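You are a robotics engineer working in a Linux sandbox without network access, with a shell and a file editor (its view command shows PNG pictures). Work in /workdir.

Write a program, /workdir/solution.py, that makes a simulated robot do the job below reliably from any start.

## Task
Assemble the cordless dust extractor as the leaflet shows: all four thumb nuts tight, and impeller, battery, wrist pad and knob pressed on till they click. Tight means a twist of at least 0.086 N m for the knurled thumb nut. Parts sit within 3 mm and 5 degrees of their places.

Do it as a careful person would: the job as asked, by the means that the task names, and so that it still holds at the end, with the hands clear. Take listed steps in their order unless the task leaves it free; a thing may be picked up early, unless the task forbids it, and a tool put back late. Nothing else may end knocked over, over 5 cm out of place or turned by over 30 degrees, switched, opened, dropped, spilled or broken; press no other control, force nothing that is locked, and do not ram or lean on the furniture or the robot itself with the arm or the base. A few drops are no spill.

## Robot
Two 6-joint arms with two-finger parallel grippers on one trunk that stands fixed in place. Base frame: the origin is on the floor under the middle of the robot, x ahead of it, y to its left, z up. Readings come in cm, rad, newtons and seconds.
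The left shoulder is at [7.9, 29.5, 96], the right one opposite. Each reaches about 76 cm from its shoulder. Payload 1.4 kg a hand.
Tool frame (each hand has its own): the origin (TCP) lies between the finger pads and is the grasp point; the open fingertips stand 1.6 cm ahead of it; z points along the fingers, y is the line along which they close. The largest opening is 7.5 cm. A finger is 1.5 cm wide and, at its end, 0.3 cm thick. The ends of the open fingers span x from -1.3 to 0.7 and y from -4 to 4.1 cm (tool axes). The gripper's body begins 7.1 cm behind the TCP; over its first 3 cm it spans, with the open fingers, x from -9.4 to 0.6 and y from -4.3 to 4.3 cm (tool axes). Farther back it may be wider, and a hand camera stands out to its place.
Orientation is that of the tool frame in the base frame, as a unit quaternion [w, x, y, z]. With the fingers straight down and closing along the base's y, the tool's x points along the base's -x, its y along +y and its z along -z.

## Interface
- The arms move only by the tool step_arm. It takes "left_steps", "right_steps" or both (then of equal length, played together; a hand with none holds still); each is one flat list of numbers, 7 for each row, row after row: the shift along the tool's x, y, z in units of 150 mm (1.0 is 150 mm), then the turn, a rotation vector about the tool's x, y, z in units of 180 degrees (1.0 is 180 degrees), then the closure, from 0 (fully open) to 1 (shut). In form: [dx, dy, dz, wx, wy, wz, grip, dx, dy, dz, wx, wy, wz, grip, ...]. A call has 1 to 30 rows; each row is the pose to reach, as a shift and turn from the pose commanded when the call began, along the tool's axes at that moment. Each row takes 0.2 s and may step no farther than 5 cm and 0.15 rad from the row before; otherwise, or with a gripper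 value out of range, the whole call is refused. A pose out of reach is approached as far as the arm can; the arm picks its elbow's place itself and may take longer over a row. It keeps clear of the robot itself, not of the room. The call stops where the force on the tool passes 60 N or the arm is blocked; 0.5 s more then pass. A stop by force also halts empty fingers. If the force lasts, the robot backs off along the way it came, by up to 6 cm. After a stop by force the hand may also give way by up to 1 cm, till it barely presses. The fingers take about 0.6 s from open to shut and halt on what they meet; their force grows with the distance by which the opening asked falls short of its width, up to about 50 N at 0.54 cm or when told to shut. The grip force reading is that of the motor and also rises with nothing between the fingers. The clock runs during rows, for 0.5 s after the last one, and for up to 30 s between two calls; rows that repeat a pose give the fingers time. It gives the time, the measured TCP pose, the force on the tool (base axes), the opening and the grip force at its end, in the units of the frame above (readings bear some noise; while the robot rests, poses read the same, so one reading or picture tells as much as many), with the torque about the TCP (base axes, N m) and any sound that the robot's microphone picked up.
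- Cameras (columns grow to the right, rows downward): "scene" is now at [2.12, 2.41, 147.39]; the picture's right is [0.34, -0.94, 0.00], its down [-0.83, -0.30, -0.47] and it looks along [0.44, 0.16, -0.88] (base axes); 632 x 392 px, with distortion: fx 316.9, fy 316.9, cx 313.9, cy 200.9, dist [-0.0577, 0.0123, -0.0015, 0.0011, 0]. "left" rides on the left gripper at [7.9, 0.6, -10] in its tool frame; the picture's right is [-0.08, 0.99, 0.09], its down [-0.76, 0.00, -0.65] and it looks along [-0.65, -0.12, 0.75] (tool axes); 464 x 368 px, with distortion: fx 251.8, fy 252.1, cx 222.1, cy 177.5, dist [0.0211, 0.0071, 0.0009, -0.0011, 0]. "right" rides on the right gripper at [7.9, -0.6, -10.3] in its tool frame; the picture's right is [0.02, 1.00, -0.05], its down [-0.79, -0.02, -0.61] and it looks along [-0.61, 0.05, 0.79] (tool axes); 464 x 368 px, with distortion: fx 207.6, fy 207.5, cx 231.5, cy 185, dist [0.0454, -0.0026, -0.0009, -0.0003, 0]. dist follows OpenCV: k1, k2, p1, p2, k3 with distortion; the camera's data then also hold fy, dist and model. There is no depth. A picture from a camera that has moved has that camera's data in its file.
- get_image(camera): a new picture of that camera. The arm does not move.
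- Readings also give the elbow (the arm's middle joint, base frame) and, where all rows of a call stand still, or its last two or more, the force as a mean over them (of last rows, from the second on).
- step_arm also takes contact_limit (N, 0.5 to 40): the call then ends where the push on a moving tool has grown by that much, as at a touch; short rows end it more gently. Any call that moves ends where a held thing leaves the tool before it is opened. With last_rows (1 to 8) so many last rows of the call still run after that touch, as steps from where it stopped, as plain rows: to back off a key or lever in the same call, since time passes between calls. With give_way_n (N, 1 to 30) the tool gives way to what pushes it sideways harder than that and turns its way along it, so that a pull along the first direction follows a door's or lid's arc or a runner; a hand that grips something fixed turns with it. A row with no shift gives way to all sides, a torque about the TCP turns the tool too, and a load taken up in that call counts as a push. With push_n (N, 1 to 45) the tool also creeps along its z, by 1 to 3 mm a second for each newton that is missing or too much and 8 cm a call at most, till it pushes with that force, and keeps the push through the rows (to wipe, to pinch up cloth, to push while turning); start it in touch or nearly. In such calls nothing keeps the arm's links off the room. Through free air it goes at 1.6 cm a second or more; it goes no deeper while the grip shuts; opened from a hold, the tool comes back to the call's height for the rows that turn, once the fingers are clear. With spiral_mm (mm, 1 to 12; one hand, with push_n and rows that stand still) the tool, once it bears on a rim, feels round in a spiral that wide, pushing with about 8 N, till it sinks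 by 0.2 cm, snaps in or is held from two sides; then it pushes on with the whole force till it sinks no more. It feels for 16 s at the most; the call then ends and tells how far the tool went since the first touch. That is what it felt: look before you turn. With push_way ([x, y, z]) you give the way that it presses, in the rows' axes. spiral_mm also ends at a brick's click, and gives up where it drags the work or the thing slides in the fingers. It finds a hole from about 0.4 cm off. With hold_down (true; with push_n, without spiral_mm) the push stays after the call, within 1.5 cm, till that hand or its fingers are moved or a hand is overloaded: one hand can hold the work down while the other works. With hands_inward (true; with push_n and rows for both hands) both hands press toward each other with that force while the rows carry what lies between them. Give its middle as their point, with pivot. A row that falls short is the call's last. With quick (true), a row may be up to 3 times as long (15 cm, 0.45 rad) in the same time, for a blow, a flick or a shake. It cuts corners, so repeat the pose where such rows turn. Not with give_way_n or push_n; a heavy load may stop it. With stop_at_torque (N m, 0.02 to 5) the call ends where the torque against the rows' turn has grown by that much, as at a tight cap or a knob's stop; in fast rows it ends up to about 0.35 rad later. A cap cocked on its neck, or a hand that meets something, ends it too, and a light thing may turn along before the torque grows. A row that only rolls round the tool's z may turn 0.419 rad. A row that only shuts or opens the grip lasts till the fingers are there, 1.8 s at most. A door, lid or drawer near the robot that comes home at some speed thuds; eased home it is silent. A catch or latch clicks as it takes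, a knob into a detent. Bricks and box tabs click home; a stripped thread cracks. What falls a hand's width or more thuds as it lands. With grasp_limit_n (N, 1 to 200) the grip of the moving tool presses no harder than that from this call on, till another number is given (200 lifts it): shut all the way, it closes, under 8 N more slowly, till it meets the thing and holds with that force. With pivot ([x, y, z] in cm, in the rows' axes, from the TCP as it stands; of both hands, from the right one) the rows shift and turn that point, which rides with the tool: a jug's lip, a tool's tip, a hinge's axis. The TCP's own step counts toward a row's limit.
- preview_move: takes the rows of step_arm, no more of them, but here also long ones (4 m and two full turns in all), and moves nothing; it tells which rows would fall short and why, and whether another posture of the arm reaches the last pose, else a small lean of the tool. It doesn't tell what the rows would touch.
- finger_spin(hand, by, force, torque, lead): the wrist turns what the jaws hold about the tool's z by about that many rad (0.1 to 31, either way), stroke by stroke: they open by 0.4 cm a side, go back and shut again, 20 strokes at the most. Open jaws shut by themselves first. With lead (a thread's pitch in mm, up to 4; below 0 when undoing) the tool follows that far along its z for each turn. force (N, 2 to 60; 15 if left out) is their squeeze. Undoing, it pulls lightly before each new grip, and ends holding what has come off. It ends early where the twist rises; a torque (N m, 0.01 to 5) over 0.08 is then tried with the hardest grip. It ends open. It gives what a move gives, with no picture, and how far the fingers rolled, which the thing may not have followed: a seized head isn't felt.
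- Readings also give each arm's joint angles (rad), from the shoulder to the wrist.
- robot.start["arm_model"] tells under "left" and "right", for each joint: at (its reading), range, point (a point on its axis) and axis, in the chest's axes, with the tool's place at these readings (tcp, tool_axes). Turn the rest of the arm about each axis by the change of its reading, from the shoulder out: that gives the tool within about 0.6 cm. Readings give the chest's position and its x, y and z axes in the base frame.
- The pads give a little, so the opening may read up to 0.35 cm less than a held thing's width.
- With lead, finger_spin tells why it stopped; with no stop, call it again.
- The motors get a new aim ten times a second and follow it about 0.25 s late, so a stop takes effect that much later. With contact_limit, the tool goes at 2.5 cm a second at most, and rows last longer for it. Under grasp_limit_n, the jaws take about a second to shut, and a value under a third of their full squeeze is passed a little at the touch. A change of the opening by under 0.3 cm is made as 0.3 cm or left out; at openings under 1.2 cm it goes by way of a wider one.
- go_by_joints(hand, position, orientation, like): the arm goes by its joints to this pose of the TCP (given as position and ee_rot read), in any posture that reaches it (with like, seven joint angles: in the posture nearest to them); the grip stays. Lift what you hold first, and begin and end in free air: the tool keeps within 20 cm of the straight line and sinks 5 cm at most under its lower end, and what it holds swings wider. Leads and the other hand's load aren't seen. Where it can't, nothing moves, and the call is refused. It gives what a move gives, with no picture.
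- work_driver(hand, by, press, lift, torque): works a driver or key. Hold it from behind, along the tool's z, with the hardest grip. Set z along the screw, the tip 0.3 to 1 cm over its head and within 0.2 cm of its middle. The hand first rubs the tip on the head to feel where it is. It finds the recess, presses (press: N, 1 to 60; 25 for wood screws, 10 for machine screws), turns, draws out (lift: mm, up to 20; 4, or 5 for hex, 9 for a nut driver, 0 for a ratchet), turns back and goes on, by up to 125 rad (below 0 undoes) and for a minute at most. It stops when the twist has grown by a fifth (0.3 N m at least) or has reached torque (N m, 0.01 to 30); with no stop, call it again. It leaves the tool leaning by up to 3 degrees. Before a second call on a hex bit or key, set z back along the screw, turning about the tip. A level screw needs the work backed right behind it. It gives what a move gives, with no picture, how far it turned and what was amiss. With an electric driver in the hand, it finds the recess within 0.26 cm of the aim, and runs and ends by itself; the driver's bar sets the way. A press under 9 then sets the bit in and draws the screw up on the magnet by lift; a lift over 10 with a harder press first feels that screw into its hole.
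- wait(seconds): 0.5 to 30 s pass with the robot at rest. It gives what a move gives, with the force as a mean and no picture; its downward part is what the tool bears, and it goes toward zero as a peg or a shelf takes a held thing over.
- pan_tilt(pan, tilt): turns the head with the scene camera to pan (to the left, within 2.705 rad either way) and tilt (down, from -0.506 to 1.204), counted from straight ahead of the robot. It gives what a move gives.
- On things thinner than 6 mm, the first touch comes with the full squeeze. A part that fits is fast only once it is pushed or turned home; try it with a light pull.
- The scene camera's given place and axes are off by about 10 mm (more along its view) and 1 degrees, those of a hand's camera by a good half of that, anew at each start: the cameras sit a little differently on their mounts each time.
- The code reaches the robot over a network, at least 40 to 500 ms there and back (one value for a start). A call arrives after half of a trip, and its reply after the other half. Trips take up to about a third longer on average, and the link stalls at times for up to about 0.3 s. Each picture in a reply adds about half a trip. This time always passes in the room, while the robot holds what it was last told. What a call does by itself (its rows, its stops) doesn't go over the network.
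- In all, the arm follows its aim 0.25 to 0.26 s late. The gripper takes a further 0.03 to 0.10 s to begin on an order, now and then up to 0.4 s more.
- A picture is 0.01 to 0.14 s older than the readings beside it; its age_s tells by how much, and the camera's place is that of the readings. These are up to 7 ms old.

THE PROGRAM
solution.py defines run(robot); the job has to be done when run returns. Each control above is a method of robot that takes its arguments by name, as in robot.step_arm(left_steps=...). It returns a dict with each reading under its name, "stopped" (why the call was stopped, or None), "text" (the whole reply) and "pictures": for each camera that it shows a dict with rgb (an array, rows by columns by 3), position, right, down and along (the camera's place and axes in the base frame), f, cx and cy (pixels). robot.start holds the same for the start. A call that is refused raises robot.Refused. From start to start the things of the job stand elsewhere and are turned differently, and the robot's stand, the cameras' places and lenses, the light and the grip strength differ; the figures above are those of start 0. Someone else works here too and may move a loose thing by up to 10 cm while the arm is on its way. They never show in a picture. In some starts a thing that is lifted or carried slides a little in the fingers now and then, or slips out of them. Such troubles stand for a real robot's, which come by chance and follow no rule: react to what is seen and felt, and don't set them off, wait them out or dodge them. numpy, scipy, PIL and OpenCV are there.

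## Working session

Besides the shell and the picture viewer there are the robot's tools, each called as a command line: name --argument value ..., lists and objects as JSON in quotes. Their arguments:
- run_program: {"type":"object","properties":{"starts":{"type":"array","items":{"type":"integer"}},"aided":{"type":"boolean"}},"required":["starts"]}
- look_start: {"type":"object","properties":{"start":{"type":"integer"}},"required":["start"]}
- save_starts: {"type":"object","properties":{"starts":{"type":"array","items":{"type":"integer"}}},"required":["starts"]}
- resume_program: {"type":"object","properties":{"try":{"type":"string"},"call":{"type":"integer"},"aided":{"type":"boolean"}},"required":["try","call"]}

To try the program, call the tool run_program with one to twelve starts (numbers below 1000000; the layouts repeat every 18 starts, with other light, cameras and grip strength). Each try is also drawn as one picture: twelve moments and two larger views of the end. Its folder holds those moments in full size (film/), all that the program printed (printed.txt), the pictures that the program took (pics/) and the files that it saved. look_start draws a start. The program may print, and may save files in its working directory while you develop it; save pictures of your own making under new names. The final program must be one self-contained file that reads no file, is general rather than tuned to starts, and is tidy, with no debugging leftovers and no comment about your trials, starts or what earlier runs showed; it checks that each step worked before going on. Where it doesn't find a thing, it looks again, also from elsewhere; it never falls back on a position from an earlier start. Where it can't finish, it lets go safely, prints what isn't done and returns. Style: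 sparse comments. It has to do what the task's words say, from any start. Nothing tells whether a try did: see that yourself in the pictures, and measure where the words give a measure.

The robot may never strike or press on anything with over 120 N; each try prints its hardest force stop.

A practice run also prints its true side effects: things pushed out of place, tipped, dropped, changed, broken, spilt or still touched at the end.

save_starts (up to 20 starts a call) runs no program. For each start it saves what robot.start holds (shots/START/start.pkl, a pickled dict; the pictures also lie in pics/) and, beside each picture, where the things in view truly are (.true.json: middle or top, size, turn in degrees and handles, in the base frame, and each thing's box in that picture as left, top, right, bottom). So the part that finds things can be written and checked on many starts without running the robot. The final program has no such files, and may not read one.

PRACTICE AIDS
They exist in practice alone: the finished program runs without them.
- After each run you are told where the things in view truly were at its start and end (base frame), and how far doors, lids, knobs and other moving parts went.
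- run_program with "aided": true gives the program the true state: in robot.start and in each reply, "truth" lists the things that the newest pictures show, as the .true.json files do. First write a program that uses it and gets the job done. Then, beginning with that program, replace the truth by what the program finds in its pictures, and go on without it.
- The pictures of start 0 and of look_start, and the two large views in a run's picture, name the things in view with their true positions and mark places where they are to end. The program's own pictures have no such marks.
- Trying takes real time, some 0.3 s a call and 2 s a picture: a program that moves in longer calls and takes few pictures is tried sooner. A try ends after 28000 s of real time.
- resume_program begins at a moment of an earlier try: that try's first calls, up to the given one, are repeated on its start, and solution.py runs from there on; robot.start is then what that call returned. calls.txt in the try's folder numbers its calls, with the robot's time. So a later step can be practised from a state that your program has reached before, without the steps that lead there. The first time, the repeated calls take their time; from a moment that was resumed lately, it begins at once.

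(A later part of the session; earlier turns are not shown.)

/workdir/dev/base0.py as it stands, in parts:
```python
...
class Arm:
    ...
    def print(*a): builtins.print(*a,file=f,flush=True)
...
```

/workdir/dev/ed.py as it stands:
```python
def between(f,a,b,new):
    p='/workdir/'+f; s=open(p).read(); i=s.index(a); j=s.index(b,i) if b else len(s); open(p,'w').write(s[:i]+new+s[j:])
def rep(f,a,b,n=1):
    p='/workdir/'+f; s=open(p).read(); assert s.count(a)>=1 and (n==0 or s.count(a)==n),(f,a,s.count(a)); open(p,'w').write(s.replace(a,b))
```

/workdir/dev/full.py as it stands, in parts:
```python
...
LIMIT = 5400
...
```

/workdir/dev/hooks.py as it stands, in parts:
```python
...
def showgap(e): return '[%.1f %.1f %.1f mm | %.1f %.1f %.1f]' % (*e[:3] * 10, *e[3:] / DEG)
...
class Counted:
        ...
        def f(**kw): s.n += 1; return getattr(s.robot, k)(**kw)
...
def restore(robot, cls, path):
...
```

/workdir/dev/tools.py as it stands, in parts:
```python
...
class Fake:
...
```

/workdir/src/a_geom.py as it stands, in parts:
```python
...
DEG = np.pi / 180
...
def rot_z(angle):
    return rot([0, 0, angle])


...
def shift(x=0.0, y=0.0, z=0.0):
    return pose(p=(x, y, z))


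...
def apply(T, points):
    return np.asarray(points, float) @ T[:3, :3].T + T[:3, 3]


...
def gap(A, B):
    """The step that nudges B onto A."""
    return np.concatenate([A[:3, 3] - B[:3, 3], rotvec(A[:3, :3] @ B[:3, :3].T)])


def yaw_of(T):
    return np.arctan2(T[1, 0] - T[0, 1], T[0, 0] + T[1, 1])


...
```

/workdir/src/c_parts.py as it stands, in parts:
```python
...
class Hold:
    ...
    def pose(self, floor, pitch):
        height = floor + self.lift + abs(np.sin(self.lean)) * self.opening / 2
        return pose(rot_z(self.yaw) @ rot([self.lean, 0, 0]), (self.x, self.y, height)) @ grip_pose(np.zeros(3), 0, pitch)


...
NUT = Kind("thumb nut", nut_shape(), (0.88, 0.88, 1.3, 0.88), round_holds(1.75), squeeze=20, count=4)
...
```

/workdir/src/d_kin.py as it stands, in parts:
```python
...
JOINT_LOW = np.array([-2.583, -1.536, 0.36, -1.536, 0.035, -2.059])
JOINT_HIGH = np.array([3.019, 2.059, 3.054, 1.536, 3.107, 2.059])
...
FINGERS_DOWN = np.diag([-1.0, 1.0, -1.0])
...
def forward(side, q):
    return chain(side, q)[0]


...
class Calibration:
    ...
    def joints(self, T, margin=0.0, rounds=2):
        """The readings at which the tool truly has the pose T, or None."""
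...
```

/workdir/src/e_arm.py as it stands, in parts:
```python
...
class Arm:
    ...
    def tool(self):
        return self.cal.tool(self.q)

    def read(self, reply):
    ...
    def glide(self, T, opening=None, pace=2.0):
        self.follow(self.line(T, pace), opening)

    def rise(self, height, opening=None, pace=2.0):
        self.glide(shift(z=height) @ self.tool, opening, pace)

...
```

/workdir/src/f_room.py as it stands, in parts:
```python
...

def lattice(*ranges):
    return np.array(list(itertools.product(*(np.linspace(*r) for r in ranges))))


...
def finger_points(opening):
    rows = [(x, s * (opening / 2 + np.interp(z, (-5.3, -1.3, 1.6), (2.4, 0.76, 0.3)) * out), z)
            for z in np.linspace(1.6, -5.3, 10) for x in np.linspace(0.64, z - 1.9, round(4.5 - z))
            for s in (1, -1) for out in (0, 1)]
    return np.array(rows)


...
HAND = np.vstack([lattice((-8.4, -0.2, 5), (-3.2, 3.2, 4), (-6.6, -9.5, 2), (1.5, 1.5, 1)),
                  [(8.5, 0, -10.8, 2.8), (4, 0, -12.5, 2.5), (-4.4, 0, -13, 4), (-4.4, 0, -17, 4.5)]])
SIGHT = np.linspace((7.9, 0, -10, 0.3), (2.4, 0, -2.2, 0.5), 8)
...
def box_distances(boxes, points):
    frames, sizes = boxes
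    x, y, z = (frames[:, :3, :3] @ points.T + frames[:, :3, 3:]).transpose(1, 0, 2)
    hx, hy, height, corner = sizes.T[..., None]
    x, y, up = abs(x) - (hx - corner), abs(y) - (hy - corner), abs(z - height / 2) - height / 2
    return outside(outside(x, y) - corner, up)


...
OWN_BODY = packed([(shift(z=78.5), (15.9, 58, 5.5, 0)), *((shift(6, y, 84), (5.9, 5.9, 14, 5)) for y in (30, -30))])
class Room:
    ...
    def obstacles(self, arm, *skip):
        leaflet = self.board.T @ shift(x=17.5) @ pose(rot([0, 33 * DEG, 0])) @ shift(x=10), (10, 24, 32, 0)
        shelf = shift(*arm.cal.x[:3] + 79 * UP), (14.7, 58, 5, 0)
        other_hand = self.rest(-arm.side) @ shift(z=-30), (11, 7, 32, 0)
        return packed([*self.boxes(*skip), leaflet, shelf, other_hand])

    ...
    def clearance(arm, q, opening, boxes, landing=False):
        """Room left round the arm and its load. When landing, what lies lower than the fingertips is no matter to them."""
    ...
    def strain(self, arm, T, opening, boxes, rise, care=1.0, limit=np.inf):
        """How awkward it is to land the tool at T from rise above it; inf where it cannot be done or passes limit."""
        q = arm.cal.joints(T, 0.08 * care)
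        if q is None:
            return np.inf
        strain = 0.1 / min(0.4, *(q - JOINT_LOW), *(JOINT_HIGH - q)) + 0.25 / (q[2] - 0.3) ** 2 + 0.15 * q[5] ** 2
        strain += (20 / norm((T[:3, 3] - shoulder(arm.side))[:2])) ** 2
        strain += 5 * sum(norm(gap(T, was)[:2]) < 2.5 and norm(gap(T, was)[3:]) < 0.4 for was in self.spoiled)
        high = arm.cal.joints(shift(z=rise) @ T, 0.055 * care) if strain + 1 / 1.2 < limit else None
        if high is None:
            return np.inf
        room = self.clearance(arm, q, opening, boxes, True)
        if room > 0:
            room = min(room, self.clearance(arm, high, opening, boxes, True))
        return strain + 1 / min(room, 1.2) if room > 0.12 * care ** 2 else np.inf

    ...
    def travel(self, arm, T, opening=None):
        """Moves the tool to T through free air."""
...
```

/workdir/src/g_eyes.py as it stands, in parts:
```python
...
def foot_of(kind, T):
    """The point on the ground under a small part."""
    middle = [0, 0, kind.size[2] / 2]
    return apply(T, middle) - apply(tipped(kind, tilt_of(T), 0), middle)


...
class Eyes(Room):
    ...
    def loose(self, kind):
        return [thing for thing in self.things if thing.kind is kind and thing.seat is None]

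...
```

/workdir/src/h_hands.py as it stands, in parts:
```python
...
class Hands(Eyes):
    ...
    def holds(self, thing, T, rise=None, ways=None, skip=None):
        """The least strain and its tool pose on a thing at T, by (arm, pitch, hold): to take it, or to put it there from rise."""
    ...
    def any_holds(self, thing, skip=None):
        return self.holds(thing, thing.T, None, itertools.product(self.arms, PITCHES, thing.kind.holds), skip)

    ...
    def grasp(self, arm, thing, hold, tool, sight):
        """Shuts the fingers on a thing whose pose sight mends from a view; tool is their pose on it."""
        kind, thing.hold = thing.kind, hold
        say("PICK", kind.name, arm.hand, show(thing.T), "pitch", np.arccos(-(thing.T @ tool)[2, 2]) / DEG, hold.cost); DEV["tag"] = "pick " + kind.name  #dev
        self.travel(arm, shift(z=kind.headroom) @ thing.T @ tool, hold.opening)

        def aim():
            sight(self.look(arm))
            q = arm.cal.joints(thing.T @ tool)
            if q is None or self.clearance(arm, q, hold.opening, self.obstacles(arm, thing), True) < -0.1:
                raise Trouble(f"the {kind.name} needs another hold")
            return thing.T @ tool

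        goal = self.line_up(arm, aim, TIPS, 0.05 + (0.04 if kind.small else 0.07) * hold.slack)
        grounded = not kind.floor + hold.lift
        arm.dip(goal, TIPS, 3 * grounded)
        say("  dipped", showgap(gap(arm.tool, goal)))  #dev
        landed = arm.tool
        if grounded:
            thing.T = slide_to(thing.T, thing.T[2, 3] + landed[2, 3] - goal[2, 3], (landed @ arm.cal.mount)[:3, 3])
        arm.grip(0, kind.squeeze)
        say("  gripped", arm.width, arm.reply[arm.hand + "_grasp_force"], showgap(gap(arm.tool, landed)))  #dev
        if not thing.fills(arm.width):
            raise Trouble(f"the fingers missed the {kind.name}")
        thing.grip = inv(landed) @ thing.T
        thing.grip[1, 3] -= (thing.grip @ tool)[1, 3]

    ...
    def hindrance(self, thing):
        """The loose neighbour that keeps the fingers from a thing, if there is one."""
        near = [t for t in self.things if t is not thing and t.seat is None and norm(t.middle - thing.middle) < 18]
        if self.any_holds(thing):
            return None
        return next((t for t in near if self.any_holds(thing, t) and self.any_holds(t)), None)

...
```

```bash
cd /workdir && cat > /tmp/t.py <<'EOF'
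exec(open('/workdir/dev/tools.py').read())
H=restore(Fake(),Job,'019_start9/cp_s06')
t=min(H.loose(NUT),key=lambda t:t.T[0,3]); foot=foot_of(NUT,t.T); a=H.arms[1]; print(a.cal.x[:18].round(3))
print([(x.kind.name[-4:],x.T[:2,3].round(0)) for x in H.things if x.seat is None and x.T[1,3]<-10])
B=H.obstacles(a,*H.loose(NUT)); hold=NUT.holds[4]
for p in (-30,-25,-20,-15):
  for y in (-60,-45,-30,0,30,45,60):
    T=pose(rot_z(y*DEG),foot)@hold.pose(0,p*DEG); o=[]
    for up in (0,2.8):
        q=a.cal.joints(shift(z=up)@T,.0)
        if q is None: o.append('none'); continue
        told=forward(a.side,q); F=finger_points(2.5); T2=a.cal.tool(q)
        d=box_distances(OWN_BODY,apply(told,HAND[:,:3]))-HAND[:,3]; e=box_distances(B,apply(T2,HAND[:,:3]))-HAND[:,3]; s=box_distances(B,apply(T2,SIGHT[:,:3]))-SIGHT[:,3]
        o.append('own %.1f%s fing %.1f obs %.1f(%d) sight %.1f all %.1f m%.2f'%(d.min(),tuple(int(i) for i in np.unravel_index(d.argmin(),d.shape)),box_distances(OWN_BODY,apply(told,F)).min(),e.min(),e.min(1).argmin(),s.min(),H.clearance(a,q,2.5,B,True),min(*(q-JOINT_LOW),*(JOINT_HIGH-q))))
    print(p,y,' | '.join(o))
print(showgap(gap(told,T2)))
EOF
python3 /tmp/t.py; cat dev/e6.py | head -40; head -c 1500 runs/021_start9/out.txt
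```

```text
[-0.31  0.61  0.8  -0.01 -0.02 -0.01 -0.01 -0.    0.01 -0.   -0.01  0.03  0.    0.    0.    0.01  0.01  0.01]
[(' pad', array([ 30., -26.])), ('lter', array([ 43., -15.])), ('ille', array([ 44., -31.])), ('knob', array([ 33., -11.])), (' nut', array([ 30., -18.])), (' nut', array([ 17., -28.])), (' nut', array([ 23., -34.]))]
-30 -60 own -1.4(0, 32) fing -1.0 obs 0.0(40) sight 1.5 all -1.4 m0.52 | own -1.0(0, 32) fing -0.9 obs 0.2(40) sight 1.6 all -1.0 m0.52
-30 -45 own -0.0(0, 32) fing -0.1 obs 1.1(1) sight 1.2 all -0.1 m0.59 | own 0.1(0, 32) fing -0.6 obs 1.4(40) sight 1.4 all -0.6 m0.59
-30 -30 own 0.8(2, 40) fing 0.5 obs 0.5(24) sight 1.1 all 0.5 m0.65 | own 0.8(2, 40) fing -0.2 obs 1.8(24) sight 1.2 all -0.2 m0.65
-30 0 own 0.7(2, 40) fing 1.5 obs -2.4(24) sight 0.9 all -2.4 m0.70 | own 0.8(2, 40) fing 0.2 obs 0.3(24) sight 1.1 all 0.2 m0.70
-30 30 own 1.2(0, 38) fing 0.6 obs -2.4(24) sight 1.1 all -2.4 m0.67 | own 1.3(2, 40) fing -0.1 obs 0.4(24) sight 1.2 all -0.1 m0.68
-30 45 own -0.0(0, 38) fing 0.0 obs -1.5(24) sight 1.2 all -1.5 m0.63 | own 0.2(0, 38) fing -0.3 obs 0.4(24) sight 1.4 all -0.3 m0.63
-30 60 own -1.2(0, 38) fing -0.8 obs 0.0(40) sight 1.5 all -1.2 m0.57 | own -0.8(0, 38) fing -0.7 obs 0.2(40) sight 1.6 all -0.8 m0.58
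-25 -60 own -1.6(0, 32) fing -1.2 obs -0.3(40) sight 1.1 all -1.6 m0.45 | own -0.7(0, 32) fing -1.0 obs 0.1(40) sight 1.3 all -1.0 m0.46
-25 -45 own -0.4(0, 32) fing -0.3 obs 0.9(40) sight 0.7 all -0.4 m0.52 | own -0.1(0, 32) fing -0.6 obs 1.1(40) sight 1.0 all -0.6 m0.53
-25 -30 own -0.3(2, 40) fing 0.3 obs 0.6(24) sight 0.4 all -0.3 m0.57 | own -0.2(2, 40) fing -0.3 obs 2.2(40) sight 0.8 all -0.3 m0.58
-25 0 own -0.5(2, 40) fing 1.3 obs -1.5(24) sight 0.2 all -1.5 m0.62 | own -0.5(2, 40) fing 0.2 obs 1.3(24) sight 0.6 all -0.5 m0.63
-25 30 own 0.1(2, 40) fing 0.3 obs -1.5(24) sight 0.4 all -1.5 m0.60 | own 0.2(2, 40) fing -0.2 obs 1.3(24) sight 0.8 all -0.2 m0.61
-25 45 own -0.4(0, 38) fing -0.2 obs -1.5(24) sight 0.7 all -1.5 m0.56 | own -0.0(0, 38) fing -0.4 obs 1.1(40) sight 1.0 all -0.4 m0.57
-25 60 own -1.5(0, 38) fing -1.0 obs -0.3(40) sight 1.1 all -1.5 m0.50 | own -0.6(0, 30) fing -0.8 obs 0.1(40) sight 1.3 all -0.8 m0.51
-20 -60 own -1.9(0, 32) fing -1.5 obs -0.6(40) sight 0.7 all -1.9 m0.38 | own -0.8(0, 24) fing -1.2 obs 0.0(40) sight 1.0 all -1.2 m0.40
-20 -45 own -0.9(0, 32) fing -0.6 obs 0.4(40) sight 0.2 all -0.9 m0.45 | own -0.2(0, 32) fing -0.6 obs 0.8(40) sight 0.6 all -0.6 m0.46
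-20 -30 own -1.2(2, 40) fing 0.1 obs 0.9(24) sight -0.2 all -1.2 m0.49 | own -1.1(2, 40) fing -0.4 obs 1.7(40) sight 0.4 all -1.1 m0.51
-20 0 own -1.8(2, 40) fing 1.2 obs -0.6(24) sight -0.5 all -1.8 m0.54 | own -1.7(2, 40) fing 0.2 obs 2.2(24) sight 0.1 all -1.7 m0.56
-20 30 own -0.9(2, 40) fing 0.1 obs -0.6(24) sight -0.2 all -0.9 m0.52 | own -0.9(2, 40) fing -0.3 obs 1.7(40) sight 0.4 all -0.9 m0.54
-20 45 own -0.8(0, 38) fing -0.5 obs -0.6(24) sight 0.2 all -0.8 m0.48 | own -0.1(0, 38) fing -0.5 obs 0.8(40) sight 0.6 all -0.5 m0.50
-20 60 own -1.8(0, 38) fing -1.3 obs -0.6(40) sight 0.7 all -1.8 m0.43 | own -0.7(0, 30) fing -1.0 obs 0.0(40) sight 1.0 all -1.0 m0.45
-15 -60 own -2.2(0, 32) fing -1.7 obs -0.9(40) sight 0.2 all -2.2 m0.32 | own -0.7(0, 24) fing -1.3 obs 0.0(40) sight 0.7 all -1.3 m0.35
-15 -45 own -1.3(0, 32) fing -1.0 obs -0.0(40) sight -0.3 all -1.3 m0.38 | own -0.6(2, 40) fing -0.8 obs 0.5(40) sight 0.2 all -0.8 m0.40
-15 -30 own -1.9(2, 40) fing -0.2 obs 0.9(40) sight -0.8 all -1.9 m0.42 | own -1.9(2, 40) fing -0.4 obs 1.3(40) sight -0.1 all -1.9 m0.44
-15 0 own -3.0(2, 40) fing 0.9 obs 0.3(24) sight -1.2 all -3.0 m0.46 | own -3.0(2, 40) fing 0.2 obs 3.0(40) sight -0.3 all -3.0 m0.48
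-15 30 own -1.9(2, 40) fing -0.2 obs 0.3(24) sight -0.8 all -1.9 m0.44 | own -1.9(2, 40) fing -0.3 obs 1.3(40) sight -0.1 all -1.9 m0.47
-15 45 own -1.3(0, 38) fing -0.9 obs -0.0(40) sight -0.3 all -1.3 m0.41 | own -0.7(2, 40) fing -0.7 obs 0.5(40) sight 0.2 all -0.7 m0.43
-15 60 own -2.1(0, 38) fing -1.6 obs -0.9(40) sight 0.2 all -2.1 m0.36 | own -0.6(0, 30) fing -1.1 obs 0.0(40) sight 0.7 all -1.1 m0.39
[3.5 -4.9 -8.5 mm | 0.2 1.1 2.7]
def run(robot):
    H=Job(robot); out=[]
    for arm in H.arms: arm.follow(arm.sweep(arm.q, arm.cal.joints(H.rest(arm.side))))
    arm=H.arms[1]; arm.follow(arm.sweep(arm.q,inverse(-1,grip_pose(np.array([36,-25,90.]),0,0))),2.5)
    o=inv(forward(-1,arm.aim))
    def rows(Ts): return [float(x) for T in Ts for x in (*(o@T)[:3,3]/15,*rotvec((o@T)[:3,:3])/np.pi,.667)]
    def scan(key,Ts):
        Ts=[T for T in Ts if inverse(-1,T,0.02) is not None]
        if len(Ts)<4: return
        try: r=robot.preview_move(right_steps=rows(Ts))
        except robot.Refused as e: r={'text':'REF '+str(e)}
        out.append((*key,Ts,r['text']))
    for y,yaw,p in itertools.product((-29,-10),(-90,-45,-20,0,20,45,70,90,120,150),(-30,-20,-10,0,10,20,35)):
        scan((y,74.3,yaw,p),[grip_pose(np.array([x,y,74.3]),yaw*DEG,p*DEG) for x in (35,*np.arange(28,13.9,-.5)+(5*(p>5)+3*(yaw>100 and p<5)))])
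    for yaw,p in itertools.product((0,45,90),(-15,0,10,20,35)):
        scan((99,0,yaw,p),[grip_pose(np.array([20+p/8,-5,z]),yaw*DEG,p*DEG) for z in (90,*np.arange(84,69.9,-.5))])
    pickle.dump(out,open('prev.pkl','wb'))head: cannot open 'runs/021_start9/out.txt' for reading: No such file or directory
```

```bash
cd /workdir && cat > /tmp/p.py <<'EOF'
exec(open('/workdir/dev/ed.py').read())
rep('src/f_room.py','''def lattice(''','''def above(T, rise):
    """A tool pose higher by rise, and a little farther out where it is close to the robot."""
    return shift(x=np.clip(19 - T[0, 3], 0, 1.5), z=rise) @ T


def lattice(''')
rep('src/f_room.py','high = arm.cal.joints(shift(z=rise) @ T,','high = arm.cal.joints(above(T, rise),')
rep('src/h_hands.py','self.travel(arm, shift(z=kind.headroom) @ thing.T @ tool, hold.opening)','self.travel(arm, above(thing.T @ tool, kind.headroom), hold.opening)')
rep('src/e_arm.py','self.glide(shift(z=height) @ self.tool, opening, pace)','self.glide(above(self.tool, height), opening, pace)')
EOF
python3 /tmp/p.py; cat > /tmp/t.py <<'EOF'
exec(open('/workdir/dev/tools.py').read())
for run in ('019_start9',):
    H=restore(Fake(),Job,run+'/cp_s06')
    t=min(H.loose(NUT),key=lambda t:t.T[0,3]); t0=time.time(); T0=t.T
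    H.things=[x for x in H.things if x is t or x.kind is not NUT]
    for dx in (0,-.5,-1):
        t.T=shift(dx)@T0
        for (a,p,h),(s,T) in sorted(H.any_holds(t).items(),key=lambda i:i[1][0])[:3]: print(a.hand,round(p/DEG),h.x,h.lift,h.lean,round(s,1),round(yaw_of(t.T@T@pose(FINGERS_DOWN))/DEG))
        print(dx,time.time()-t0, H.hindrance(t) and H.hindrance(t).kind.name)
EOF
python3 /tmp/t.py; cat > dev/only.py <<'EOF'
ONLY = (10, 11, 12, 13, 14, 15); LIMIT = 2400
EOF
dev/build.sh dev/full.py dev/only.py
```

```text
right -30 0.0 0.0 0.0 8.4 -30
right -30 0 0.35 0 8.7 -30
right -30 -0.4 0.35 0 9.0 -30
0 2.00105357170105 None
right -30 0.0 0.0 0.0 7.2 -30
right -30 0.0 0.0 0.0 7.8 -30
right -30 0 0.35 0 9.4 -30
-0.5 5.916790008544922 None
-1 9.74686336517334 wrist pad
2233 solution.py
```

run_program --starts '[36,41,42,43,44,46,48,50,52,39]' --aided true

```text
start 36: the program ran to its end; ended at 589 s after 307 calls; force stops 0; side effects: none; picture: runs/022_start36/film.png
truly, at the start (base frame, cm): extractor chassis middle [50.2, 4.1, 78.0], turned -92.0 degrees; rubber damper middle [50.7, 29.8, 75.5], turned 84.0 degrees; rubber damper middle [31.0, 25.0, 74.6], turned -59.0 degrees; rubber damper middle [43.3, -9.0, 75.5], turned 15.0 degrees; rubber damper middle [34.7, -5.7, 74.6], turned -88.0 degrees; fan frame middle [57.1, 20.5, 76.2], turned -74.0 degrees; extractor hood middle [48.1, 43.1, 79.1], turned 150.0 degrees; pleated filter middle [58.2, -13.2, 76.1], turned 130.0 degrees; top grille middle [59.0, -27.9, 76.0], turned 100.0 degrees; fan impeller middle [47.4, 19.0, 76.6], turned 89.0 degrees; knurled thumb nut middle [34.6, -2.7, 75.0], turned -79.0 degrees; knurled thumb nut middle [48.8, -34.9, 75.6],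 turned 55.0 degrees; knurled thumb nut middle [43.7, -17.9, 75.6], turned 1.0 degrees; knurled thumb nut middle [44.3, -29.6, 75.6], turned 130.0 degrees; battery pack middle [30.8, 32.4, 75.0], turned 108.0 degrees; wrist pad middle [35.1, -22.6, 76.4], turned 79.0 degrees
truly, at the end (base frame, cm): extractor chassis middle [46.6, 6.2, 78.0], turned -78.0 degrees; rubber damper middle [43.3, -9.0, 75.5], turned 15.0 degrees; rubber damper middle [34.7, -5.7, 74.6], turned -88.0 degrees; extractor hood middle [48.1, 43.1, 79.1], turned 150.0 degrees; pleated filter middle [58.2, -13.2, 76.1], turned 130.0 degrees; top grille middle [59.0, -27.9, 76.0], turned 100.0 degrees; knurled thumb nut middle [34.6, -2.7, 75.0], turned -79.0 degrees; knurled thumb nut middle [48.9, -34.9, 75.6], turned 55.0 degrees; knurled thumb nut middle [43.7, -17.9, 75.6], turned 1.0 degrees; knurled thumb nut middle [44.3, -29.5, 75.6], turned 130.0 degrees; wrist pad middle [40.1, 6.9, 78.2], turned 102.0 degrees; speed knob middle [41.5, 0.4, 77.5], turned -49.0 degrees; extractor lesson board middle [50.1, 2.7, 74.8], turned -87.0 degrees; leaflet middle [78.0, 11.4, 87.4], turned -91.0 degrees
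failed 12 the knob did not click

start 41: the program ran to its end; ended at 423 s after 254 calls; force stops 0; side effects: none; picture: runs/022_start41/film.png
truly, at the start (base frame, cm): extractor chassis middle [42.3, -5.0, 78.2], turned 95.0 degrees; rubber damper middle [36.4, 20.6, 75.7], turned -86.0 degrees; rubber damper middle [37.8, 17.9, 75.7], turned 10.0 degrees; rubber damper middle [29.7, -5.0, 75.7], turned 7.0 degrees; rubber damper middle [29.4, 0.4, 75.7], turned 144.0 degrees; fan frame middle [52.6, 9.4, 76.5], turned 55.0 degrees; extractor hood middle [49.1, 24.9, 79.4], turned -60.0 degrees; pleated filter middle [47.6, -40.7, 76.3], turned -77.0 degrees; top grille middle [44.8, -24.0, 76.3], turned 79.0 degrees; fan impeller middle [40.4, 9.8, 76.8], turned -94.0 degrees; knurled thumb nut middle [29.6, -11.2, 75.9], turned -162.0 degrees; knurled thumb nut middle [32.4, -22.0, 75.9], turned 45.0 degrees; knurled thumb nut middle [23.2, -33.2, 75.0], turned 19.0 degrees; knurled thumb nut middle [24.4, -40.9, 75.0], turned -101.0 degrees; battery pack middle [28.4, 25.4, 76.2], turned -157.0 degrees; wrist pad middle [30.8, -34.1, 77.0], turned -5.0 degrees
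truly, at the end (base frame, cm): extractor chassis middle [42.3, -4.9, 78.2], turned 95.0 degrees; rubber damper middle [36.4, 20.6, 75.7], turned -86.0 degrees; rubber damper middle [37.8, 17.9, 75.7], turned 10.0 degrees; rubber damper middle [29.7, -5.0, 75.7], turned 7.0 degrees; rubber damper middle [29.4, 0.4, 75.7], turned 144.0 degrees; fan frame middle [52.6, 9.4, 76.5], turned 55.0 degrees; extractor hood middle [39.7, -5.2, 80.8], turned -84.0 degrees; pleated filter middle [39.6, -5.3, 83.7], turned -85.0 degrees; top grille middle [39.7, -5.2, 85.5], turned 96.0 degrees; fan impeller middle [40.4, 9.9, 76.8], turned -94.0 degrees; knurled thumb nut middle [29.6, -11.2, 75.9], turned -162.0 degrees; knurled thumb nut middle [32.4, -22.0, 75.9], turned 45.0 degrees; knurled thumb nut middle [23.2, -33.2, 75.0], turned 19.0 degrees; knurled thumb nut middle [24.4, -40.9, 75.0], turned -101.0 degrees; wrist pad middle [48.7, -6.3, 78.4], turned 95.0 degrees

start 42: the program ran to its end; ended at 601 s after 363 calls; force stops 0; side effects: none; picture: runs/022_start42/film.png
truly, at the start (base frame, cm): extractor chassis middle [47.1, 9.7, 78.7], turned 80.0 degrees; rubber damper middle [31.5, 43.7, 76.2], turned 40.0 degrees; rubber damper middle [24.5, 39.1, 75.3], turned 31.0 degrees; rubber damper middle [33.9, 26.5, 76.2], turned -67.0 degrees; rubber damper middle [32.3, 19.4, 76.2], turned -105.0 degrees; fan frame middle [54.3, 28.2, 76.9], turned -91.0 degrees; extractor hood middle [54.1, 50.3, 79.7], turned 124.0 degrees; pleated filter middle [55.2, -5.7, 76.8], turned 115.0 degrees; top grille middle [56.9, -21.4, 76.7], turned 128.0 degrees; fan impeller middle [42.4, 26.8, 77.3], turned 62.0 degrees; knurled thumb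 nut middle [32.6, 8.4, 76.3], turned 118.0 degrees; knurled thumb nut middle [34.2, -1.8, 76.3], turned 84.0 degrees; knurled thumb nut middle [41.6, -11.5, 76.3], turned 139.0 degrees; knurled thumb nut middle [31.3, -23.2, 75.4], turned 70.0 degrees; battery pack middle [37.5, 42.3, 76.6], turned -176.0 degrees; wrist pad middle [43.3, -22.1, 77.4], turned 97.0 degrees
truly, at the end (base frame, cm): extractor chassis middle [47.0, 9.7, 78.7], turned 80.0 degrees; rubber damper middle [31.5, 43.7, 76.2], turned 40.0 degrees; rubber damper middle [24.5, 39.1, 75.3], turned 31.0 degrees; rubber damper middle [33.9, 26.5, 76.2], turned -67.0 degrees; fan frame middle [54.3, 28.2, 76.9], turned -91.0 degrees; extractor hood middle [44.4, 10.2, 81.3], turned 80.0 degrees; pleated filter middle [44.4, 10.1, 84.2], turned -100.0 degrees; top grille middle [44.3, 10.1, 85.9], turned 170.0 degrees; fan impeller middle [42.4, 26.8, 77.3], turned 62.0 degrees; knurled thumb nut middle [32.6, 8.4, 76.3], turned 118.0 degrees; knurled thumb nut middle [34.2, -1.8, 76.3], turned 84.0 degrees; knurled thumb nut middle [41.6, -11.5, 76.3], turned 139.0 degrees; knurled thumb nut middle [31.3, -23.2, 75.4], turned 70.0 degrees; wrist pad middle [52.8, 6.7, 78.9], turned 79.0 degrees

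start 43: the program ran to its end; ended at 681 s after 448 calls; force stops 0; side effects: none; picture: runs/022_start43/film.png
truly, at the start (base frame, cm): extractor chassis middle [52.5, -7.3, 77.7], turned 84.0 degrees; rubber damper middle [38.2, 26.9, 75.2], turned -147.0 degrees; rubber damper middle [36.6, 23.1, 75.2], turned 157.0 degrees; rubber damper middle [39.6, -0.5, 75.2], turned 73.0 degrees; rubber damper middle [33.8, 4.1, 74.3], turned 4.0 degrees; fan frame middle [58.9, 9.0, 76.0], turned -172.0 degrees; extractor hood middle [56.6, 27.2, 78.9], turned 57.0 degrees; pleated filter middle [54.2, -24.3, 75.8], turned 63.0 degrees; top grille middle [54.3, -40.2, 75.8], turned 85.0 degrees; fan impeller middle [48.1, 8.6, 76.3], turned -130.0 degrees; knurled thumb nut middle [35.9, -8.5, 75.4], turned -20.0 degrees; knurled thumb nut middle [36.7, -12.5, 75.4], turned 49.0 degrees; knurled thumb nut middle [45.4, -28.4, 75.4], turned 107.0 degrees; knurled thumb nut middle [38.6, -39.9, 75.4], turned 36.0 degrees; battery pack middle [47.0, 21.1, 75.7], turned 143.0 degrees; wrist pad middle [42.7, -36.8, 76.5], turned 107.0 degrees
truly, at the end (base frame, cm): extractor chassis middle [52.5, -7.2, 77.7], turned 84.0 degrees; fan frame middle [58.9, 9.0, 76.0], turned -172.0 degrees; extractor hood middle [49.9, -7.0, 80.3], turned -6.0 degrees; pleated filter middle [49.9, -6.9, 83.2], turned 84.0 degrees; top grille middle [49.9, -7.0, 85.0], turned 84.0 degrees; fan impeller middle [48.1, 8.7, 76.3], turned -130.0 degrees; knurled thumb nut middle [35.9, -8.5, 75.4], turned -20.0 degrees; knurled thumb nut middle [36.7, -12.5, 75.4], turned 49.0 degrees; knurled thumb nut middle [45.4, -28.4, 75.4], turned 107.0 degrees;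 knurled thumb nut middle [38.6, -39.9, 75.4], turned 36.0 degrees; wrist pad middle [58.5, -9.9, 77.9], turned -97.0 degrees

start 44: the program ran to its end; ended at 504 s after 263 calls; force stops 0; side effects: none; picture: runs/022_start44/film.png
truly, at the start (base frame, cm): extractor chassis middle [37.8, -15.0, 78.6], turned 94.0 degrees; rubber damper middle [42.1, 20.7, 76.1], turned 150.0 degrees; rubber damper middle [43.7, 14.3, 76.1], turned -5.0 degrees; rubber damper middle [33.0, -2.7, 76.1], turned 123.0 degrees; rubber damper middle [31.7, 6.0, 76.1], turned 138.0 degrees; fan frame middle [53.7, 1.0, 76.9], turned -91.0 degrees; extractor hood middle [56.7, 22.2, 79.7], turned -148.0 degrees; pleated filter middle [47.4, -45.2, 76.7], turned 87.0 degrees; top grille middle [47.4, -30.5, 76.7], turned -74.0 degrees; fan impeller middle [43.2, 1.6, 77.2], turned 112.0 degrees; knurled thumb nut middle [35.1, -27.2, 76.3], turned -92.0 degrees; knurled thumb nut middle [36.7, -51.2, 76.3], turned 44.0 degrees; knurled thumb nut middle [39.2, -41.2, 76.3], turned -34.0 degrees; knurled thumb nut middle [23.4, -46.5, 75.4], turned 29.0 degrees; battery pack middle [28.8, 14.0, 75.7], turned -77.0 degrees; wrist pad middle [24.0, -35.3, 77.0], turned 91.0 degrees
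truly, at the end (base frame, cm): extractor chassis middle [37.8, -14.9, 78.6], turned 95.0 degrees; rubber damper middle [42.1, 20.7, 76.1], turned 150.0 degrees; rubber damper middle [43.7, 14.3, 76.1], turned -5.0 degrees; rubber damper middle [33.0, -2.7, 76.1], turned 123.0 degrees; rubber damper middle [31.7, 6.1, 76.1], turned 138.0 degrees; fan frame middle [53.7, 1.0, 76.9], turned -91.0 degrees; extractor hood middle [35.2, -15.1, 81.2], turned -175.0 degrees; pleated filter middle [35.1, -15.2, 84.1], turned 95.0 degrees; top grille middle [35.1, -15.2, 85.9], turned 5.0 degrees; fan impeller middle [43.2, 1.6, 77.2], turned 112.0 degrees; knurled thumb nut middle [35.1, -27.2, 76.3], turned -92.0 degrees; knurled thumb nut middle [36.7, -51.2, 76.3], turned 44.0 degrees; knurled thumb nut middle [39.2, -41.2, 76.3], turned -34.0 degrees; knurled thumb nut middle [23.4, -46.5, 75.4], turned 29.0 degrees; wrist pad middle [44.1, -16.4, 78.8], turned 95.0 degrees; speed knob middle [43.6, -9.8, 78.0], turned -58.0 degrees

start 46: the program ran to its end; ended at 970 s after 590 calls; force stops 0; side effects: none; picture: runs/022_start46/film.png
truly, at the start (base frame, cm): extractor chassis middle [54.9, 3.4, 77.2], turned -85.0 degrees; rubber damper middle [44.8, 37.4, 74.7], turned 45.0 degrees; rubber damper middle [49.3, 37.8, 74.7], turned 21.0 degrees; rubber damper middle [37.2, 13.2, 73.8], turned -140.0 degrees; rubber damper middle [37.2, 8.1, 73.8], turned -48.0 degrees; fan frame middle [62.4, 18.6, 75.4], turned 62.0 degrees; extractor hood middle [58.7, 35.7, 78.4], turned 79.0 degrees; pleated filter middle [61.6, -14.1, 75.3], turned 165.0 degrees; top grille middle [63.8, -29.0, 75.2], turned 91.0 degrees; fan impeller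 middle [51.2, 19.6, 75.8], turned -55.0 degrees; knurled thumb nut middle [42.3, -15.7, 74.8], turned -62.0 degrees; knurled thumb nut middle [53.0, -8.8, 74.8], turned 87.0 degrees; knurled thumb nut middle [37.6, -18.9, 73.9], turned 43.0 degrees; knurled thumb nut middle [53.6, -23.0, 74.8], turned -29.0 degrees; battery pack middle [47.2, 29.1, 75.1], turned 123.0 degrees; wrist pad middle [49.0, -28.3, 75.9], turned -112.0 degrees
truly, at the end (base frame, cm): extractor chassis middle [54.9, 3.3, 77.2], turned -85.0 degrees; rubber damper middle [44.9, 37.4, 74.7], turned 45.0 degrees; rubber damper middle [49.3, 37.8, 74.7], turned 21.0 degrees; rubber damper middle [37.2, 13.2, 73.8], turned -140.0 degrees; rubber damper middle [37.2, 8.1, 73.8], turned -48.0 degrees; fan frame middle [62.4, 18.6, 75.4], turned 62.0 degrees; extractor hood middle [57.5, 3.6, 79.8], turned 95.0 degrees; pleated filter middle [45.6, -33.5, 75.3], turned 119.0 degrees; top grille middle [63.8, -29.0, 75.2], turned 91.0 degrees; fan impeller middle [51.2, 19.6, 75.8], turned -55.0 degrees; knurled thumb nut middle [42.3, -15.7, 74.8], turned -62.0 degrees; knurled thumb nut middle [53.0, -8.8, 74.8], turned 87.0 degrees; knurled thumb nut middle [37.6, -18.9, 73.9], turned 43.0 degrees; knurled thumb nut middle [53.6, -23.0, 74.8], turned -29.0 degrees; wrist pad middle [48.6, 4.8, 77.3], turned -85.0 degrees; speed knob middle [49.2, -1.8, 76.5], turned -10.0 degrees
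failed 14 the filter cannot be brought to its place

start 48: the program ran to its end; ended at 145 s after 66 calls; force stops 0; side effects: none; picture: runs/022_start48/film.png
truly, at the start (base frame, cm): extractor chassis middle [39.5, 5.9, 78.4], turned -91.0 degrees; rubber damper middle [36.7, 36.0, 75.9], turned 30.0 degrees; rubber damper middle [28.6, 40.4, 75.9], turned -106.0 degrees; rubber damper middle [23.2, 11.6, 75.0], turned 8.0 degrees; rubber damper middle [28.9, 23.1, 75.9], turned -62.0 degrees; fan frame middle [47.7, 21.4, 76.7], turned -111.0 degrees; extractor hood middle [45.1, 35.9, 79.6], turned -85.0 degrees; pleated filter middle [44.8, -25.8, 76.5], turned 163.0 degrees; top grille middle [48.7, -9.4, 76.5], turned -66.0 degrees; fan impeller middle [36.6, 19.1, 77.0], turned -160.0 degrees; knurled thumb nut middle [25.5, -9.1, 76.1], turned 14.0 degrees; knurled thumb nut middle [26.8, 1.2, 76.1], turned 16.0 degrees; knurled thumb nut middle [22.9, -18.8, 75.2], turned -84.0 degrees; knurled thumb nut middle [33.9, -24.6, 76.1], turned -14.0 degrees; battery pack middle [22.8, 30.9, 75.5], turned 93.0 degrees; wrist pad middle [27.6, -26.5, 77.2], turned 93.0 degrees
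truly, at the end (base frame, cm): extractor chassis middle [39.5, 5.9, 78.4], turned -91.0 degrees; rubber damper middle [36.7, 36.0, 75.9], turned 30.0 degrees; rubber damper middle [28.6, 40.4, 75.9], turned -106.0 degrees; rubber damper middle [23.2, 11.6, 75.0], turned 8.0 degrees; rubber damper middle [28.9, 23.1, 75.9], turned -62.0 degrees; fan frame middle [47.7, 21.4, 76.7], turned -111.0 degrees; extractor hood middle [45.1, 35.9, 79.6], turned -85.0 degrees; pleated filter middle [44.8, -25.8, 76.5], turned 163.0 degrees; top grille middle [48.7, -9.4, 76.5], turned -66.0 degrees; fan impeller middle [36.6, 19.1, 77.0], turned -160.0 degrees; knurled thumb nut middle [25.5, -9.1, 76.1], turned 14.0 degrees; knurled thumb nut middle [26.8, 1.2, 76.1], turned 16.0 degrees; knurled thumb nut middle [22.9, -18.8, 75.2], turned -84.0 degrees; knurled thumb nut middle [33.9, -24.6, 76.1], turned -14.0 degrees; battery pack middle [22.8, 30.9, 75.5], turned 93.0 degrees; wrist pad middle [27.6, -26.5, 77.2], turned 93.0 degrees
failed 10 left hand out of reach, approached as far as the arm can

start 50: the program ran to its end; ended at 1116 s after 746 calls; force stops 0; side effects: none; picture: runs/022_start50/film.png
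truly, at the start (base frame, cm): extractor chassis middle [47.7, 4.2, 77.5], turned -85.0 degrees; rubber damper middle [30.5, 27.0, 74.1], turned -65.0 degrees; rubber damper middle [35.0, 34.8, 75.0], turned -161.0 degrees; rubber damper middle [32.9, -1.1, 75.0], turned -61.0 degrees; rubber damper middle [38.1, 15.4, 75.0], turned 168.0 degrees; fan frame middle [55.1, 19.5, 75.8], turned 111.0 degrees; extractor hood middle [53.2, 40.1, 78.7], turned -57.0 degrees; pleated filter middle [50.9, -14.3, 75.6], turned 28.0 degrees; top grille middle [51.6, -30.6, 75.6], turned 78.0 degrees; fan impeller middle [44.5, 18.3, 76.1], turned 128.0 degrees; knurled thumb nut middle [32.2, -12.3, 75.2], turned -51.0 degrees; knurled thumb nut middle [30.1, 13.8, 74.5], turned 92.0 degrees; knurled thumb nut middle [33.1, -28.9, 75.2], turned -67.0 degrees; knurled thumb nut middle [43.8, -19.5, 75.2], turned 139.0 degrees; battery pack middle [40.9, 29.4, 75.5], turned -124.0 degrees; wrist pad middle [40.3, -30.2, 76.3], turned 74.0 degrees
truly, at the end (base frame, cm): extractor chassis middle [45.2, 2.1, 77.5], turned -80.0 degrees; rubber damper middle [30.5, 27.0, 74.1], turned -65.0 degrees; rubber damper middle [35.0, 34.8, 75.0], turned -161.0 degrees; rubber damper middle [32.9, -1.1, 75.0], turned -61.0 degrees; rubber damper middle [38.1, 15.4, 75.0], turned 168.0 degrees; fan frame middle [55.1, 19.4, 75.8], turned 111.0 degrees; extractor hood middle [47.8, 2.6, 80.1], turned -80.0 degrees; pleated filter middle [47.8, 2.5, 83.0], turned -80.0 degrees; top grille middle [47.8, 2.6, 84.8], turned 100.0 degrees; fan impeller middle [44.5, 18.3, 76.1], turned 128.0 degrees; knurled thumb nut middle [32.1, -12.3, 75.2], turned -51.0 degrees; knurled thumb nut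 middle [30.1, 13.8, 74.5], turned 92.0 degrees; knurled thumb nut middle [33.1, -28.9, 75.2], turned -67.0 degrees; knurled thumb nut middle [43.8, -19.5, 75.2], turned 139.0 degrees; wrist pad middle [38.8, 3.1, 77.7], turned 99.0 degrees; speed knob middle [39.9, -3.4, 76.9], turned 93.0 degrees

start 52: the program ran to its end; ended at 870 s after 505 calls; force stops 0; side effects: extractor pad is still touched; picture: runs/022_start52/film.png
truly, at the start (base frame, cm): extractor chassis middle [56.3, -3.0, 78.3], turned 88.0 degrees; rubber damper middle [35.8, 27.1, 75.8], turned 100.0 degrees; rubber damper middle [49.1, 24.9, 75.8], turned -48.0 degrees; rubber damper middle [36.3, 7.0, 75.8], turned 55.0 degrees; rubber damper middle [43.0, -16.0, 75.8], turned 44.0 degrees; fan frame middle [57.3, 15.8, 76.6], turned -117.0 degrees; extractor hood middle [55.9, 37.0, 79.3], turned -149.0 degrees; pleated filter middle [59.0, -19.2, 76.4], turned -88.0 degrees; top grille middle [62.8, -34.5, 76.4], turned 96.0 degrees; fan impeller middle [36.8, 17.2, 76.9], turned -95.0 degrees; knurled thumb nut middle [37.4, -18.4, 76.0], turned -137.0 degrees; knurled thumb nut middle [35.5, -23.5, 75.3], turned 99.0 degrees; knurled thumb nut middle [35.9, -38.1, 75.1], turned 156.0 degrees; knurled thumb nut middle [42.0, -34.0, 76.0], turned -21.0 degrees; battery pack middle [37.7, 32.2, 76.3], turned 146.0 degrees; wrist pad middle [47.4, -23.4, 77.1], turned 70.0 degrees
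truly, at the end (base frame, cm): extractor chassis middle [58.6, -3.2, 78.6], turned -92.0 degrees; rubber damper middle [35.8, 27.1, 75.8], turned 100.0 degrees; rubber damper middle [49.0, 24.9, 75.8], turned -48.0 degrees; rubber damper middle [36.3, 7.0, 75.8], turned 55.0 degrees; rubber damper middle [42.9, -15.9, 75.8], turned 44.0 degrees; fan frame middle [57.2, 15.8, 76.6], turned -117.0 degrees; extractor hood middle [55.9, 37.0, 79.3], turned -149.0 degrees; pleated filter middle [59.0, -19.2, 76.4], turned -88.0 degrees; top grille middle [62.7, -34.4, 76.4], turned 96.0 degrees; fan impeller middle [36.7, 17.2, 76.9], turned -95.0 degrees; knurled thumb nut middle [37.2, -18.1, 76.0], turned -137.0 degrees; knurled thumb nut middle [35.5, -23.5, 75.3], turned 99.0 degrees; wrist pad middle [52.6, -0.9, 79.3], turned -91.0 degrees; speed knob middle [36.8, -5.4, 76.1], turned 55.0 degrees; extractor lesson board middle [49.5, -2.3, 75.2], turned -85.0 degrees; leaflet middle [78.4, -5.1, 87.7], turned -83.0 degrees
failed 11 the chassis is not where it was

start 39: the program ran to its end; ended at 918 s after 565 calls; force stops 0; side effects: extractor filter is still touched; picture: runs/022_start39/film.png
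truly, at the start (base frame, cm): extractor chassis middle [56.6, -4.5, 78.1], turned 79.0 degrees; rubber damper middle [47.2, 35.5, 74.7], turned -132.0 degrees; rubber damper middle [34.8, 28.0, 75.6], turned -147.0 degrees; rubber damper middle [33.3, 2.1, 74.7], turned -39.0 degrees; rubber damper middle [48.1, -21.6, 75.6], turned -133.0 degrees; fan frame middle [53.8, 17.8, 76.4], turned 38.0 degrees; extractor hood middle [60.7, 34.6, 79.1], turned 129.0 degrees; pleated filter middle [57.0, -19.7, 76.2], turned -103.0 degrees; top grille middle [57.6, -36.5, 76.2], turned 160.0 degrees; fan impeller middle [38.4, 12.8, 76.7], turned -17.0 degrees; knurled thumb nut middle [50.5, -45.2, 74.9], turned -168.0 degrees; knurled thumb nut middle [44.8, -15.2, 75.8], turned -165.0 degrees; knurled thumb nut middle [38.3, -25.4, 75.8], turned 73.0 degrees; knurled thumb nut middle [32.4, -28.2, 74.9], turned -140.0 degrees; battery pack middle [42.9, 28.0, 76.1], turned -144.0 degrees; wrist pad middle [46.0, -36.0, 76.9], turned 92.0 degrees
truly, at the end (base frame, cm): extractor chassis middle [45.5, -2.2, 78.1], turned 90.0 degrees; rubber damper middle [47.2, 35.5, 74.7], turned -132.0 degrees; rubber damper middle [34.8, 28.0, 75.6], turned -147.0 degrees; rubber damper middle [33.3, 2.1, 74.7], turned -39.0 degrees; rubber damper middle [48.1, -21.6, 75.6], turned -133.0 degrees; fan frame middle [53.8, 17.8, 76.4], turned 38.0 degrees; extractor hood middle [42.8, -2.2, 80.7], turned 90.0 degrees; pleated filter middle [42.7, -2.3, 85.9], turned -90.0 degrees; top grille middle [57.6, -36.5, 76.2], turned 160.0 degrees; fan impeller middle [38.4, 12.7, 76.7], turned -17.0 degrees; knurled thumb nut middle [50.5, -45.2, 74.9], turned -168.0 degrees; knurled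 thumb nut middle [44.8, -15.2, 75.8], turned -165.0 degrees; knurled thumb nut middle [38.3, -25.4, 75.8], turned 73.0 degrees; knurled thumb nut middle [32.4, -28.2, 74.9], turned -140.0 degrees; wrist pad middle [51.7, -4.2, 78.3], turned -91.0 degrees; extractor lesson board middle [49.2, -4.9, 75.0], turned -88.0 degrees
failed 14 the hand does not come to rest over its aim
```

```bash
cd /workdir; cat > dev/sm <<'EOF'
#!/usr/bin/env python3
# sm RUN : compact story of each start
import sys,glob,re
for f in sorted(glob.glob(f'/workdir/runs/{sys.argv[1]}_*/out.txt'),key=lambda f:int(re.findall(r'start(\d+)',f)[0])):
    s=int(re.findall(r'start(\d+)',f)[0])
    if len(sys.argv)>2 and str(s) not in sys.argv[2:]: continue
    o=[];n=0
    for l in open(f):
        w=l.split()
        if len(w)<2: continue
        t=w[0].split('.')[0]
        if w[1]=='line_up': n+=1
        if w[1] in('PECK','dipped','TROUBLE') and n>4: o.append(f'lu{n}')
        if w[1] in('PECK','dipped','TROUBLE'): n=0
        if w[1]=='STEP': o.append(f'|{w[2]}@{t}')
        elif w[1]=='PICK': o.append(('L' if ' left ' in l else 'R')+'%d'%round(float(w[-2])))
        elif w[1]=='PECK': o.append('.')
        elif w[1]=='SET': o.append('>')
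        elif w[1]=='STAND': o.append('su')
        elif w[1]=='DRAG': o.append('d')
        elif w[1]=='RAKE': o.append('rake')
        elif w[1]=='TWIST': o.append('T')
        elif w[1]=='TIPS': o.append('tips')
        elif w[1]=='SEEK': o.append('seek')
        elif w[1]=='askew': o.append('askew')
        elif w[1]=='TROUBLE': o.append(f'[{t} '+' '.join(x for x in w[2:] if x not in('the','is','does','its','it'))[:42]+']')
        elif w[1] in('FAILED','CRASH'): o.append(w[1])
        elif w[1]=='FINAL': o.append('END@'+t+' real '+w[-1])
    print(s,f'({s%18})',' '.join(o).replace(' .','.').replace(' d','d').replace(' |','|').replace(' T','T'))
EOF
chmod +x dev/sm; dev/sm 022
```

```text
36 (0) |10@91 L15dd L5.|11@184 R20.....|12@326 R25... [444 knobdid not click] [494 knobdid not click] [529 stopped in row 5 (right hand): arm was blo] [588 knobdid not click] FAILED
39 (3) |10@74 R20ddddd L10 > R30.|11@209 R20.|12@266 R10. [350 stopped in row 5 (left hand): arm was bloc] [383 stopped in row 5 (left hand): arm was bloc]|13@417 L17.|14@455 R19 lu9 [543 hand not come to rest over aim] > R15 lu9 [663 hand not come to rest over aim] > R19 lu9 [765 hand not come to rest over aim] > R40 lu9 [917 hand not come to rest over aim] FAILED
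41 (5) |10@78 L10 > R29.|11@177 R10....|12@250 R5.|13@304 L15.|14@349 R15.|15@378 R16. END@422 real 621
42 (6) |10@75 L25 [88 battery not where was] seek L30.|11@137 R30 [189 place out of reach] > R35....|12@275 su R40 > seek su R40 > seek R15 > L25.|13@431 L16.|14@466 R30 [488 place out of reach] > R16 lu5.|15@554 R30. END@599 real 864
43 (7) |10@76 L25 > R30.|11@190 R30........|12@372 R40.|13@423 L20 lu5.|14@482 R20.|15@527 R20.. askew [590 grille not sit in place] R17.... END@680 real 1099
44 (8) |10@86 R25.|11@177 R11 [191 right hand out of reach, approached as far] R11 lu6..|12@266 R10.|13@325 L24.|14@377 R15.|15@425 R11 [443 stopped in row 4 (right hand): held thing ] seek R11. END@502 real 733
46 (10) |10@74 L30 [108 battery needs another hold] L15 > L15.|11@193 R25.. lu6......|12@422 R30.|13@457 L25.|14@504 R40 > R30 > R30 > R30 > R30 > [619 filter cannot be brought to place] R25 > R29 > R29 > R30 > [718 stopped in row 4 (right hand): held thing ] seek R25 > R29 > R30 > R30 > R29 > [843 filter cannot be brought to place] R30 > R30 > R30 > R29 > R30 > [970 filter cannot be brought to place] FAILED
48 (12) |10@83 L12 [101 stopped in row 19 (left hand): arm was blo] R37 [121 right hand out of reach, approached as far] [124 right hand out of reach, approached as far] L12 [144 left hand out of reach, approached as far ] FAILED
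50 (14) |10@78 L25dd L10.|11@171 R10........ [331 wrist pad not go into place] > R35........ [486 wrist pad not go into place] > R10........|12@673 seek R25.|13@735 L15.|14@780 R20 lu5.|15@830 R25........ [984 grille not go into place] > R25.. askew [1061 grille not sit in place] L28. END@1114 real 1964
52 (16) |10@82 L20dddd L20.|11@165 R15 > R14 > R14 > R14 > R14 > [282 wrist pad cannot be brought to place] R30.... lu5.... [554 wrist pad not go into place] > L35....... lu5. [810 stopped in row 5 (left hand): arm was bloc] > R36 [869 chassis not where was] FAILED
```

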